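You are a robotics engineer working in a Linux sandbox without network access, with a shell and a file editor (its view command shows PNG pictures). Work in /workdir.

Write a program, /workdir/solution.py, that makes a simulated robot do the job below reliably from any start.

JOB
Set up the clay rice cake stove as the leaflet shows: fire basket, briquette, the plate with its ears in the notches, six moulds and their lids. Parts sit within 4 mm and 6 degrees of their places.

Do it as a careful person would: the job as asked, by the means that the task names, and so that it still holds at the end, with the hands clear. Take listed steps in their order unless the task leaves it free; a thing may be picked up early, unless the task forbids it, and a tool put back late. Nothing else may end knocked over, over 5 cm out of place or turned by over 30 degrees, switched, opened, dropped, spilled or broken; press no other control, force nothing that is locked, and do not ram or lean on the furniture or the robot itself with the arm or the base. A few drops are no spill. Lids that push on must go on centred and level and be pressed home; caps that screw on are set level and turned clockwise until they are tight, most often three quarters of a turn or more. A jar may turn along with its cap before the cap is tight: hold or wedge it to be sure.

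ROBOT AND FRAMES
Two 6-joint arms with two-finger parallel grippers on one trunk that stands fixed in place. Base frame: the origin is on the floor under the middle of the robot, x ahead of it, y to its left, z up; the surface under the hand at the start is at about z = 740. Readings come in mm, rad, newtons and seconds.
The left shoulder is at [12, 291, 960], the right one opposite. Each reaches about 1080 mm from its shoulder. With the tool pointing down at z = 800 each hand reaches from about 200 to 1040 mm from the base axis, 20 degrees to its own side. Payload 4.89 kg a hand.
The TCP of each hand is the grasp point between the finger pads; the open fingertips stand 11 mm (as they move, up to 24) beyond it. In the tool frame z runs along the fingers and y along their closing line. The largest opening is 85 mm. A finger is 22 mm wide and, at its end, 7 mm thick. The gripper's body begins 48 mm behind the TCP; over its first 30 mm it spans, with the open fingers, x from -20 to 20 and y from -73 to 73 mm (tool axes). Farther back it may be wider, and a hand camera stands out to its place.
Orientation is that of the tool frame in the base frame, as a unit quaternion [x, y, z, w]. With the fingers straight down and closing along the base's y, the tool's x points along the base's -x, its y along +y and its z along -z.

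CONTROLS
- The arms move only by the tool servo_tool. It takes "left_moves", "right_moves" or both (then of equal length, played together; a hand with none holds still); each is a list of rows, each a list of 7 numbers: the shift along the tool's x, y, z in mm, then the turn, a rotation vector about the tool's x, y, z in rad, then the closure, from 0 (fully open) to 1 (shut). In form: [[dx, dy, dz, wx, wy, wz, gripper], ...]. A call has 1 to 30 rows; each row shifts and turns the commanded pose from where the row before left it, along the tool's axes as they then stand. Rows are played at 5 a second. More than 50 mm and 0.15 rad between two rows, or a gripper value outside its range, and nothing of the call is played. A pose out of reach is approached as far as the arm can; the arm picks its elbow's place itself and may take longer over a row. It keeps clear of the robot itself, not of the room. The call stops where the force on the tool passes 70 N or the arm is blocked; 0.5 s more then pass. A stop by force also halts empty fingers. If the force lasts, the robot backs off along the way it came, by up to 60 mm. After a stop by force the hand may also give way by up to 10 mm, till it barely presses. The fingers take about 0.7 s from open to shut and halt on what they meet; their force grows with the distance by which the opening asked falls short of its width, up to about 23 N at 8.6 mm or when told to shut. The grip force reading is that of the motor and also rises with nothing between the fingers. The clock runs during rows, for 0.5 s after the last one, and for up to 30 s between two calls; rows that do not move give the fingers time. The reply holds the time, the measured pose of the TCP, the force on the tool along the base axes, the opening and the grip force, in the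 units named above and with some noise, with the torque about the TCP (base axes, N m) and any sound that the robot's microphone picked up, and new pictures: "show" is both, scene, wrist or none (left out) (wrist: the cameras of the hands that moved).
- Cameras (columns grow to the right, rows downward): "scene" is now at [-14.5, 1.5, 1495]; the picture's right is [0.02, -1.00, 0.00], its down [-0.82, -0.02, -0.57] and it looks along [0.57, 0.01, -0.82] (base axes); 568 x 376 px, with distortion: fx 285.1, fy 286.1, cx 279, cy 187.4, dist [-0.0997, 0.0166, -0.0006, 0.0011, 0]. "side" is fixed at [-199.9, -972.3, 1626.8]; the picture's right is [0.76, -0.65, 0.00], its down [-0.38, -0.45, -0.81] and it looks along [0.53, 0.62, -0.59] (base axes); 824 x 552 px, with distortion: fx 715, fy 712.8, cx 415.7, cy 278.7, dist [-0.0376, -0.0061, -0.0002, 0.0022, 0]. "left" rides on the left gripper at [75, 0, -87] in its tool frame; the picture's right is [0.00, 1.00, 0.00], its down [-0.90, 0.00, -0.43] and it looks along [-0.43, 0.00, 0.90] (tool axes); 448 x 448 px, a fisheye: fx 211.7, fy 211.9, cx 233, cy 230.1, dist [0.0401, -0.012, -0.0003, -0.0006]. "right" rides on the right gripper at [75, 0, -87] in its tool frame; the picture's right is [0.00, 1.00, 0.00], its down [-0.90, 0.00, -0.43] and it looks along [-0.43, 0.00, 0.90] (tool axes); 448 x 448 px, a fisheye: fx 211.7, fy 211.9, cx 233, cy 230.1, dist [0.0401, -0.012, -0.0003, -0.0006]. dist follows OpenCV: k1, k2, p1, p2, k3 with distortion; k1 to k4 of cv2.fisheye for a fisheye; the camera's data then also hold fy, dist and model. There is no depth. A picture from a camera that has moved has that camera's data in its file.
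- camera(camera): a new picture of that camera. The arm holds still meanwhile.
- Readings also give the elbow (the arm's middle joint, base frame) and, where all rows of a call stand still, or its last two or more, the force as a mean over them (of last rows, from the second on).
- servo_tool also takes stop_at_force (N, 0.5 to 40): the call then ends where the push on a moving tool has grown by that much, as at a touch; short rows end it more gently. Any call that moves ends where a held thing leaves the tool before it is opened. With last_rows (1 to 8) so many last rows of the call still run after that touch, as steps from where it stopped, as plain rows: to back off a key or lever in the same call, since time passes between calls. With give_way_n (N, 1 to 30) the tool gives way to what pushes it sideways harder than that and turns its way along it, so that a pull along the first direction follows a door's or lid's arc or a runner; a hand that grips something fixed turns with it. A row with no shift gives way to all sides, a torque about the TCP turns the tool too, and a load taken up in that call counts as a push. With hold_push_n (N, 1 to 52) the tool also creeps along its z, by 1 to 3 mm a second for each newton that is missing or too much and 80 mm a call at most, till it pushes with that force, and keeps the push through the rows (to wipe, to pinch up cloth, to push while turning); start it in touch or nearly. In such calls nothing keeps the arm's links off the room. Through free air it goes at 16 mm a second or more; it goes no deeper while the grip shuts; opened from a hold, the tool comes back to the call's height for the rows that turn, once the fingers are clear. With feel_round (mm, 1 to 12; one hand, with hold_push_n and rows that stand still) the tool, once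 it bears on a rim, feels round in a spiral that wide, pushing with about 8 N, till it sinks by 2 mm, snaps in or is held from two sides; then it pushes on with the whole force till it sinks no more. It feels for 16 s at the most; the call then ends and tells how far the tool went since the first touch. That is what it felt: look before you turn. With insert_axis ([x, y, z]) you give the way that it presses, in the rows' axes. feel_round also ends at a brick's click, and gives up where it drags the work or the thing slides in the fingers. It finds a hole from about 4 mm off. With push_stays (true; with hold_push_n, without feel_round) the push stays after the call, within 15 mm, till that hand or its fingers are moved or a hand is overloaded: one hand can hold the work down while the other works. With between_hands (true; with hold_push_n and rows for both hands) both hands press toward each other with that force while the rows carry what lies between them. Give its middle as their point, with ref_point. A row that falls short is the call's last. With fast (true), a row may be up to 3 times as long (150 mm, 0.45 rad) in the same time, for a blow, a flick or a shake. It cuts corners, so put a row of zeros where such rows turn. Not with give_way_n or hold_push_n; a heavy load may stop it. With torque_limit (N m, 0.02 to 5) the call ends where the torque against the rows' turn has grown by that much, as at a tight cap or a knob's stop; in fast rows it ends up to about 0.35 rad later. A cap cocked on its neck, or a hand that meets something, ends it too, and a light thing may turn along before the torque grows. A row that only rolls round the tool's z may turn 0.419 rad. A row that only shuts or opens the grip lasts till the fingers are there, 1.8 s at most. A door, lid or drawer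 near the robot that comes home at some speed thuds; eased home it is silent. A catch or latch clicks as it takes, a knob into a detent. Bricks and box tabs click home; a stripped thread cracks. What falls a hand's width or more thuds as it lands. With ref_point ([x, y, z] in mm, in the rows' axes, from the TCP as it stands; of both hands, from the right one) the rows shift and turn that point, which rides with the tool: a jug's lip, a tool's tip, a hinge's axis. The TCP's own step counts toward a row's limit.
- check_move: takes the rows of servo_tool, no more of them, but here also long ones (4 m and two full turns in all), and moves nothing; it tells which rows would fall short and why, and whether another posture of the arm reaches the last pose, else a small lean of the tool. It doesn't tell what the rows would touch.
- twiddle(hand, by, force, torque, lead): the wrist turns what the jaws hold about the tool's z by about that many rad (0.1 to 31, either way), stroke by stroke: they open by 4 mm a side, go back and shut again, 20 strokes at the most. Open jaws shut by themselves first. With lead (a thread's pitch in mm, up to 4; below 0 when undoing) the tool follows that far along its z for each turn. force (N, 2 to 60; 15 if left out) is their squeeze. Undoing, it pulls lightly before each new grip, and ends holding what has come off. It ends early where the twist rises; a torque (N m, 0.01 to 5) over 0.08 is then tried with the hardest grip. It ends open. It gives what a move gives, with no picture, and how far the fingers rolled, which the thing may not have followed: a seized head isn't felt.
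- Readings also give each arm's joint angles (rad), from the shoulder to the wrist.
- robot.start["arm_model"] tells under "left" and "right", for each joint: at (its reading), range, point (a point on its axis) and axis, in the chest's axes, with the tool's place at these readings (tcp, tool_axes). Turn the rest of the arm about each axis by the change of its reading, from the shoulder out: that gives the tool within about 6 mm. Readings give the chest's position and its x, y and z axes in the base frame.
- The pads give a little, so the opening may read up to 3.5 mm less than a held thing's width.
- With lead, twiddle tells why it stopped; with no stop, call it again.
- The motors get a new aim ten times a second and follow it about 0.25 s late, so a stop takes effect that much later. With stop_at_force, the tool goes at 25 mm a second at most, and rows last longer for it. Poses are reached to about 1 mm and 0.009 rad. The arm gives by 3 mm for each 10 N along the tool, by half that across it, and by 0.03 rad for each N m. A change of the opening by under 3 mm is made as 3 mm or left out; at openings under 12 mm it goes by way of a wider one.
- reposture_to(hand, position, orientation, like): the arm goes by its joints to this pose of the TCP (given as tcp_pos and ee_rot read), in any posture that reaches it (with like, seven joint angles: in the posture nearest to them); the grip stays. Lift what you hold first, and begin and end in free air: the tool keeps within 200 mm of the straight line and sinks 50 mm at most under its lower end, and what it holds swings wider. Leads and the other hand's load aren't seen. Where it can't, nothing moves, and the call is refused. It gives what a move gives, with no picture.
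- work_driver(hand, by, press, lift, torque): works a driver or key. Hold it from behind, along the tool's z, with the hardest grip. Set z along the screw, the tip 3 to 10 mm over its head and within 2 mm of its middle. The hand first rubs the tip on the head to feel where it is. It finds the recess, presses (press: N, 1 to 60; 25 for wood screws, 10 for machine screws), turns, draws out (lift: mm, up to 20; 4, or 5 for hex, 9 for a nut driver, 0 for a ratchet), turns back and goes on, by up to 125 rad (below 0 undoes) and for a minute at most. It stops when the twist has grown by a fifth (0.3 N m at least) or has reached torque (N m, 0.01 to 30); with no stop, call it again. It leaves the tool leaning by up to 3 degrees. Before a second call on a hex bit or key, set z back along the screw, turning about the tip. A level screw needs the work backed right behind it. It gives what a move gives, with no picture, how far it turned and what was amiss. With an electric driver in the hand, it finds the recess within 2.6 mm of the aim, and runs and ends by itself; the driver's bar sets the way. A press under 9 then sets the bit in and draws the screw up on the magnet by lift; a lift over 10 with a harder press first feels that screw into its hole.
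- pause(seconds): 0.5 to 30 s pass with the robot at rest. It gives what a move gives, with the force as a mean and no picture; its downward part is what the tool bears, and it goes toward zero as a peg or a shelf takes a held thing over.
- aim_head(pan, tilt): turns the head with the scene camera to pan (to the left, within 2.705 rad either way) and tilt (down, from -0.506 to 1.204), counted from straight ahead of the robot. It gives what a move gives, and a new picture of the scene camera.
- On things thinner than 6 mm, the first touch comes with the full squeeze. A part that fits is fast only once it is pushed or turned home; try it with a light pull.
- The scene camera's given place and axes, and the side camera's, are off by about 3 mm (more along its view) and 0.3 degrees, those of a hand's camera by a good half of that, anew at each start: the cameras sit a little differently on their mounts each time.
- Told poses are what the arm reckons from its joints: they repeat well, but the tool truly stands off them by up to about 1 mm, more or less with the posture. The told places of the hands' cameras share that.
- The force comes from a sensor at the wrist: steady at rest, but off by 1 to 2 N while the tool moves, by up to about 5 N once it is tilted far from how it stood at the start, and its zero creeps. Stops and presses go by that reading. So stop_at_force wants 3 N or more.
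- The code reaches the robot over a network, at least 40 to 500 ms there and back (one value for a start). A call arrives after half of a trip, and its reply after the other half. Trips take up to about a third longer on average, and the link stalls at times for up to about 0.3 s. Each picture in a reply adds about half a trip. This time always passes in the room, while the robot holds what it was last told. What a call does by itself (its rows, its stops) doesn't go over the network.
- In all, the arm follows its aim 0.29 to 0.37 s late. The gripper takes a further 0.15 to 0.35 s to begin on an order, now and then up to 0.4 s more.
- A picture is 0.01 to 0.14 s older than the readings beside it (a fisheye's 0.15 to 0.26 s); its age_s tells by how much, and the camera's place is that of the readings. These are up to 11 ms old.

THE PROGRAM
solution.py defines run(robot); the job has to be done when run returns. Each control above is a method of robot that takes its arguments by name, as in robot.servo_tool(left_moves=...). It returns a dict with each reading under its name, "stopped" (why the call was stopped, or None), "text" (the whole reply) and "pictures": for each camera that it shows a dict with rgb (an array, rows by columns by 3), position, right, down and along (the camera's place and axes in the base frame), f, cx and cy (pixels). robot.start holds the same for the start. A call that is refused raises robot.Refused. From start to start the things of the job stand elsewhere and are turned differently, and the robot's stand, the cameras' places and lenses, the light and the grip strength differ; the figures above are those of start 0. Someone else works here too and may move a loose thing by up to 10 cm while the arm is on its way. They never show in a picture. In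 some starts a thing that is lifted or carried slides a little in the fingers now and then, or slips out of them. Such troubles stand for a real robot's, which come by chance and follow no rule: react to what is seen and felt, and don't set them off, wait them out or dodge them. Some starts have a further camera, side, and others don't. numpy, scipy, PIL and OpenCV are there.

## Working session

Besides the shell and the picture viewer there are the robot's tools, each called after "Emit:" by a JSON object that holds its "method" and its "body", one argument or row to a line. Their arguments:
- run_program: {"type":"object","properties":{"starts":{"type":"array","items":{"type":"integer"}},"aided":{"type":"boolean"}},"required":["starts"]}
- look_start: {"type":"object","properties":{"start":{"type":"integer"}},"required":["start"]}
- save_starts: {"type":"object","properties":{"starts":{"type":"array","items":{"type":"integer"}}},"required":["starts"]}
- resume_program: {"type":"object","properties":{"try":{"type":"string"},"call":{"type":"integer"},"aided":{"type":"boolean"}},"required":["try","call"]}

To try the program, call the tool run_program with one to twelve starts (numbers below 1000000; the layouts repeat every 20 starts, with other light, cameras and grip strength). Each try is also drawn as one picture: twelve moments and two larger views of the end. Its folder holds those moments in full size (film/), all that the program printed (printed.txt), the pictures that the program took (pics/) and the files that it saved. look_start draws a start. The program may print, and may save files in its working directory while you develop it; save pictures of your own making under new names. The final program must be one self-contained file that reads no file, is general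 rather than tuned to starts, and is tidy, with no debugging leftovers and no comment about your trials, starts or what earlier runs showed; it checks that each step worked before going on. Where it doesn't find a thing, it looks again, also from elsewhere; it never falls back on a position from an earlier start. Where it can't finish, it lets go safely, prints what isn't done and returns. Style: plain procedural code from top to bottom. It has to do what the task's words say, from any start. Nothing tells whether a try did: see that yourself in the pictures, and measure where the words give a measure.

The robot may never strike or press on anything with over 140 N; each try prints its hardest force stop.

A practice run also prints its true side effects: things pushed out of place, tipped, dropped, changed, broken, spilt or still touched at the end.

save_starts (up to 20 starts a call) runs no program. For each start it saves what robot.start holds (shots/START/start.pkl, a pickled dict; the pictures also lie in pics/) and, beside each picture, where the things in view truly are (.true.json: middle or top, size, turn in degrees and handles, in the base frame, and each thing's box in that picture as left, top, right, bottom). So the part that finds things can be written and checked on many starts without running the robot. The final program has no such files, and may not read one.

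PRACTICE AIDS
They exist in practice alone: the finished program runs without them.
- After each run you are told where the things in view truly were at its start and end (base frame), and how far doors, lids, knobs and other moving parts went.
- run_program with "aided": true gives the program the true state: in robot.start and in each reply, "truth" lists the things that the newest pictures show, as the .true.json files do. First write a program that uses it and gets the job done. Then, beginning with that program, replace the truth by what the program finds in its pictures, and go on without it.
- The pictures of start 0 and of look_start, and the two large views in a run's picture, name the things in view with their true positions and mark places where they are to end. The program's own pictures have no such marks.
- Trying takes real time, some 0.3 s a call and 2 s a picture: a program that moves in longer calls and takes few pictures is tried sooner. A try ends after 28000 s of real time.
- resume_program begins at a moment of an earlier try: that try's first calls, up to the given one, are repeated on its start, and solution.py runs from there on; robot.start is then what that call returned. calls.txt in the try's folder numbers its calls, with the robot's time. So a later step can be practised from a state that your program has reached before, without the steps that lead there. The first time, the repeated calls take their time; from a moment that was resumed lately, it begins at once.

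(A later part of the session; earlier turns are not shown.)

Emit:
{"method": "run_program", "body": {
  "starts": [0],
  "aided": true
}}

```text
start 0: the program ran to its end; ended at 36 s after 30 calls; force stops 0; side effects: none; picture: runs/002_start0/film.png
truly, at the start (base frame, mm): fire basket middle [378.0, 242.0, 757.0], turned -103.0 degrees; charcoal briquette middle [383.0, 62.0, 762.0], turned 4.0 degrees; mould plate middle [577.0, 322.0, 765.0], turned -89.0 degrees; clay mould middle [673.0, -140.0, 755.0], turned -42.0 degrees; clay lid middle [463.0, -154.0, 757.0], turned -112.0 degrees; clay mould middle [650.0, -242.0, 755.0], turned -85.0 degrees; clay lid middle [592.0, -335.0, 757.0], turned 75.0 degrees; clay mould middle [698.0, -401.0, 755.0], turned 21.0 degrees; clay lid middle [518.0, -420.0, 757.0], turned 179.0 degrees; clay mould middle [569.0, -150.0, 755.0], turned -78.0 degrees; clay lid middle [347.0, -42.0, 757.0], turned 73.0 degrees; clay mould middle [573.0, -229.0, 755.0], turned -90.0 degrees; clay lid middle [412.0, -270.0, 757.0], turned 94.0 degrees; clay mould middle [433.0, -407.0, 755.0], turned 29.0 degrees; clay lid middle [362.0, -182.0, 757.0], turned 177.0 degrees; clay brazier middle [557.0, 40.0, 799.0], turned -90.0 degrees
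truly, at the end (base frame, mm): fire basket middle [378.0, 242.0, 757.0], turned -103.0 degrees; charcoal briquette middle [383.0, 62.0, 762.0], turned 4.0 degrees; mould plate middle [577.0, 322.0, 765.0], turned -89.0 degrees; clay mould middle [673.0, -140.0, 755.0], turned -42.0 degrees; clay lid middle [463.0, -154.0, 757.0], turned -112.0 degrees; clay mould middle [650.0, -242.0, 755.0], turned -85.0 degrees; clay lid middle [592.0, -335.0, 757.0], turned 75.0 degrees; clay mould middle [698.0, -401.0, 755.0], turned 21.0 degrees; clay lid middle [518.0, -420.0, 757.0], turned 179.0 degrees; clay mould middle [569.0, -150.0, 755.0], turned -78.0 degrees; clay lid middle [347.0, -42.0, 757.0], turned 73.0 degrees; clay mould middle [573.0, -229.0, 755.0], turned -90.0 degrees; clay lid middle [412.0, -270.0, 757.0], turned 94.0 degrees; clay mould middle [433.0, -407.0, 755.0], turned 29.0 degrees; clay lid middle [362.0, -182.0, 757.0], turned 177.0 degrees; clay brazier middle [557.0, 40.0, 799.0], turned -90.0 degrees
<class 'list'> [{'name': 'fire basket', 'centre': [378.0, 242.0, 757.0], 'size': [97.0, 97.0, 34.0], 'yaw': -103.0, 'tilt': 0, 'foot_top_z': [740.0, 774.0]}, {'name': 'charcoal briquette', 'centre': [383.0, 62.0, 762.0], 'size': [58.0, 58.0, 44.0], 'yaw': 4.0, 'tilt': 0, 'foot_top_z': [740.0, 784.0]}, {'name': 'mould plate', 'centre': [577.0, 322.0, 765.0], 'size': [268.0, 224.0, 51.0], 'yaw': -89.0, 'tilt': 0, 'foot_top_z': [740.0, 791.0]}, {'name': 'clay mould', 'centre': [673.0, -140.0, 755.0], 'size': [55.0, 58.0, 30.0], 'yaw': -42.0, 'tilt': 0, 'foot_top_z': [740.0, 770.0]}, {'name': 'clay lid', 'centre
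move left [ 597.   40. 1070.] [597.1, 39.6, 1070.7] None 2.0
taken
move left [ 677.  140. 1000.] [676.9, 140.4, 998.8] None 4.3
move left [ 677.  -60. 1000.] [676.3, -59.9, 1001.3] None 7.0
move left [677. -60. 930.] [677.5, -60.1, 930.5] None 8.9
move left [677. 140. 930.] [676.2, 139.9, 929.1] None 11.6
move left [597.  40. 960.] [597.0, 39.5, 959.9] None 14.0
move left [497.  40. 910.] [497.0, 40.3, 909.2] None 16.1
move left [577 322 900] [577.3, 321.8, 900.2] None 19.2
move left [577 322 825] [576.9, 322.3, 825.1] None 21.1
move left [378 242 825] [377.8, 241.5, 825.6] None 23.8
move left [378  62 825] [377.7, 62.1, 824.9] None 26.2
move right [ 433 -407  850] [432.9, -406.3, 850.4] None 29.1
move right [ 433 -407  800] [433.7, -406.8, 799.5] None 31.0
move right [ 412 -270  800] [410.6, -269.9, 801.4] None 33.2
move right [ 412 -330  820] [412.2, -311.8, 814.1] None 35.4
```

```bash
cd /workdir; ls -R runs/002_start0; cat runs/002_start0/calls.txt | cut -c1-200; cat > dev/mos.py <<'EOF'
import sys
from PIL import Image
out=sys.argv[1]; scale=float(sys.argv[2]); cols=int(sys.argv[3]); fs=sys.argv[4:]
ims=[Image.open(f).convert('RGB') for f in fs]
ims=[im.rotate(180) if ('left' in f or 'right' in f) else im for f,im in zip(fs,ims)]
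ims=[im.resize((int(im.width*scale),int(im.height*scale)),Image.LANCZOS) for im in ims]
w=max(i.width for i in ims);h=max(i.height for i in ims)
W=Image.new('RGB',(w*cols,h*((len(ims)+cols-1)//cols)))
for j,im in enumerate(ims): W.paste(im,((j%cols)*w,(j//cols)*h))
W.save(out)
EOF
F=($(ls runs/002_start0/pics/*.png | grep -v 000_)); echo ${F[@]}; python3 dev/mos.py dev/a.png 2 2 ${F[0]} ${F[1]} ${F[2]} ${F[3]}; python3 dev/mos.py dev/b.png 2 2 ${F[4]} ${F[5]} ${F[6]} ${F[7]}; python3 dev/mos.py dev/c.png 2 2 ${F[8]} ${F[9]} ${F[10]} ${F[11]};  python3 dev/mos.py dev/d.png 2 2 ${F[12]} ${F[13]} ${F[14]}
```

```text
runs/002_start0:
calls.txt
film
film.png
pics
printed.txt
shots.pkl
solution.py

runs/002_start0/film:
00_0s.png
01_7s.png
02_7s.png
03_14s.png
04_14s.png
05_19s.png
06_19s.png
07_26s.png
08_26s.png
09_31s.png
10_31s.png
11_36s.png

runs/002_start0/pics:
000_left.json
000_left.png
000_right.json
000_right.png
000_scene.json
000_scene.png
000_side.json
000_side.png
002_left.json
002_left.png
004_left.json
004_left.png
007_left.json
007_left.png
009_left.json
009_left.png
011_left.json
011_left.png
014_left.json
014_left.png
016_left.json
016_left.png
019_left.json
019_left.png
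021_left.json
021_left.png
023_left.json
023_left.png
026_left.json
026_left.png
028_right.json
028_right.png
030_right.json
030_right.png
033_right.json
033_right.png
035_right.json
035_right.png
1 2.0 s servo_tool
2 2.3 s camera
3 4.3 s servo_tool
4 4.5 s camera
5 7.0 s servo_tool
6 7.3 s camera
7 8.9 s servo_tool
8 9.2 s camera
9 11.6 s servo_tool
10 11.8 s camera
11 14.0 s servo_tool
12 14.3 s camera
13 16.1 s servo_tool
14 16.4 s camera
15 19.2 s servo_tool
16 19.5 s camera
17 21.1 s servo_tool
18 21.4 s camera
19 23.8 s servo_tool
20 24.1 s camera
21 26.2 s servo_tool
22 26.5 s camera
23 29.1 s servo_tool
24 29.4 s camera
25 31.0 s servo_tool
26 31.2 s camera
27 33.2 s servo_tool
28 33.5 s camera
29 35.4 s servo_tool
30 35.6 s camera
runs/002_start0/pics/002_left.png runs/002_start0/pics/004_left.png runs/002_start0/pics/007_left.png runs/002_start0/pics/009_left.png runs/002_start0/pics/011_left.png runs/002_start0/pics/014_left.png runs/002_start0/pics/016_left.png runs/002_start0/pics/019_left.png runs/002_start0/pics/021_left.png runs/002_start0/pics/023_left.png runs/002_start0/pics/026_left.png runs/002_start0/pics/028_right.png runs/002_start0/pics/030_right.png runs/002_start0/pics/033_right.png runs/002_start0/pics/035_right.png
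```

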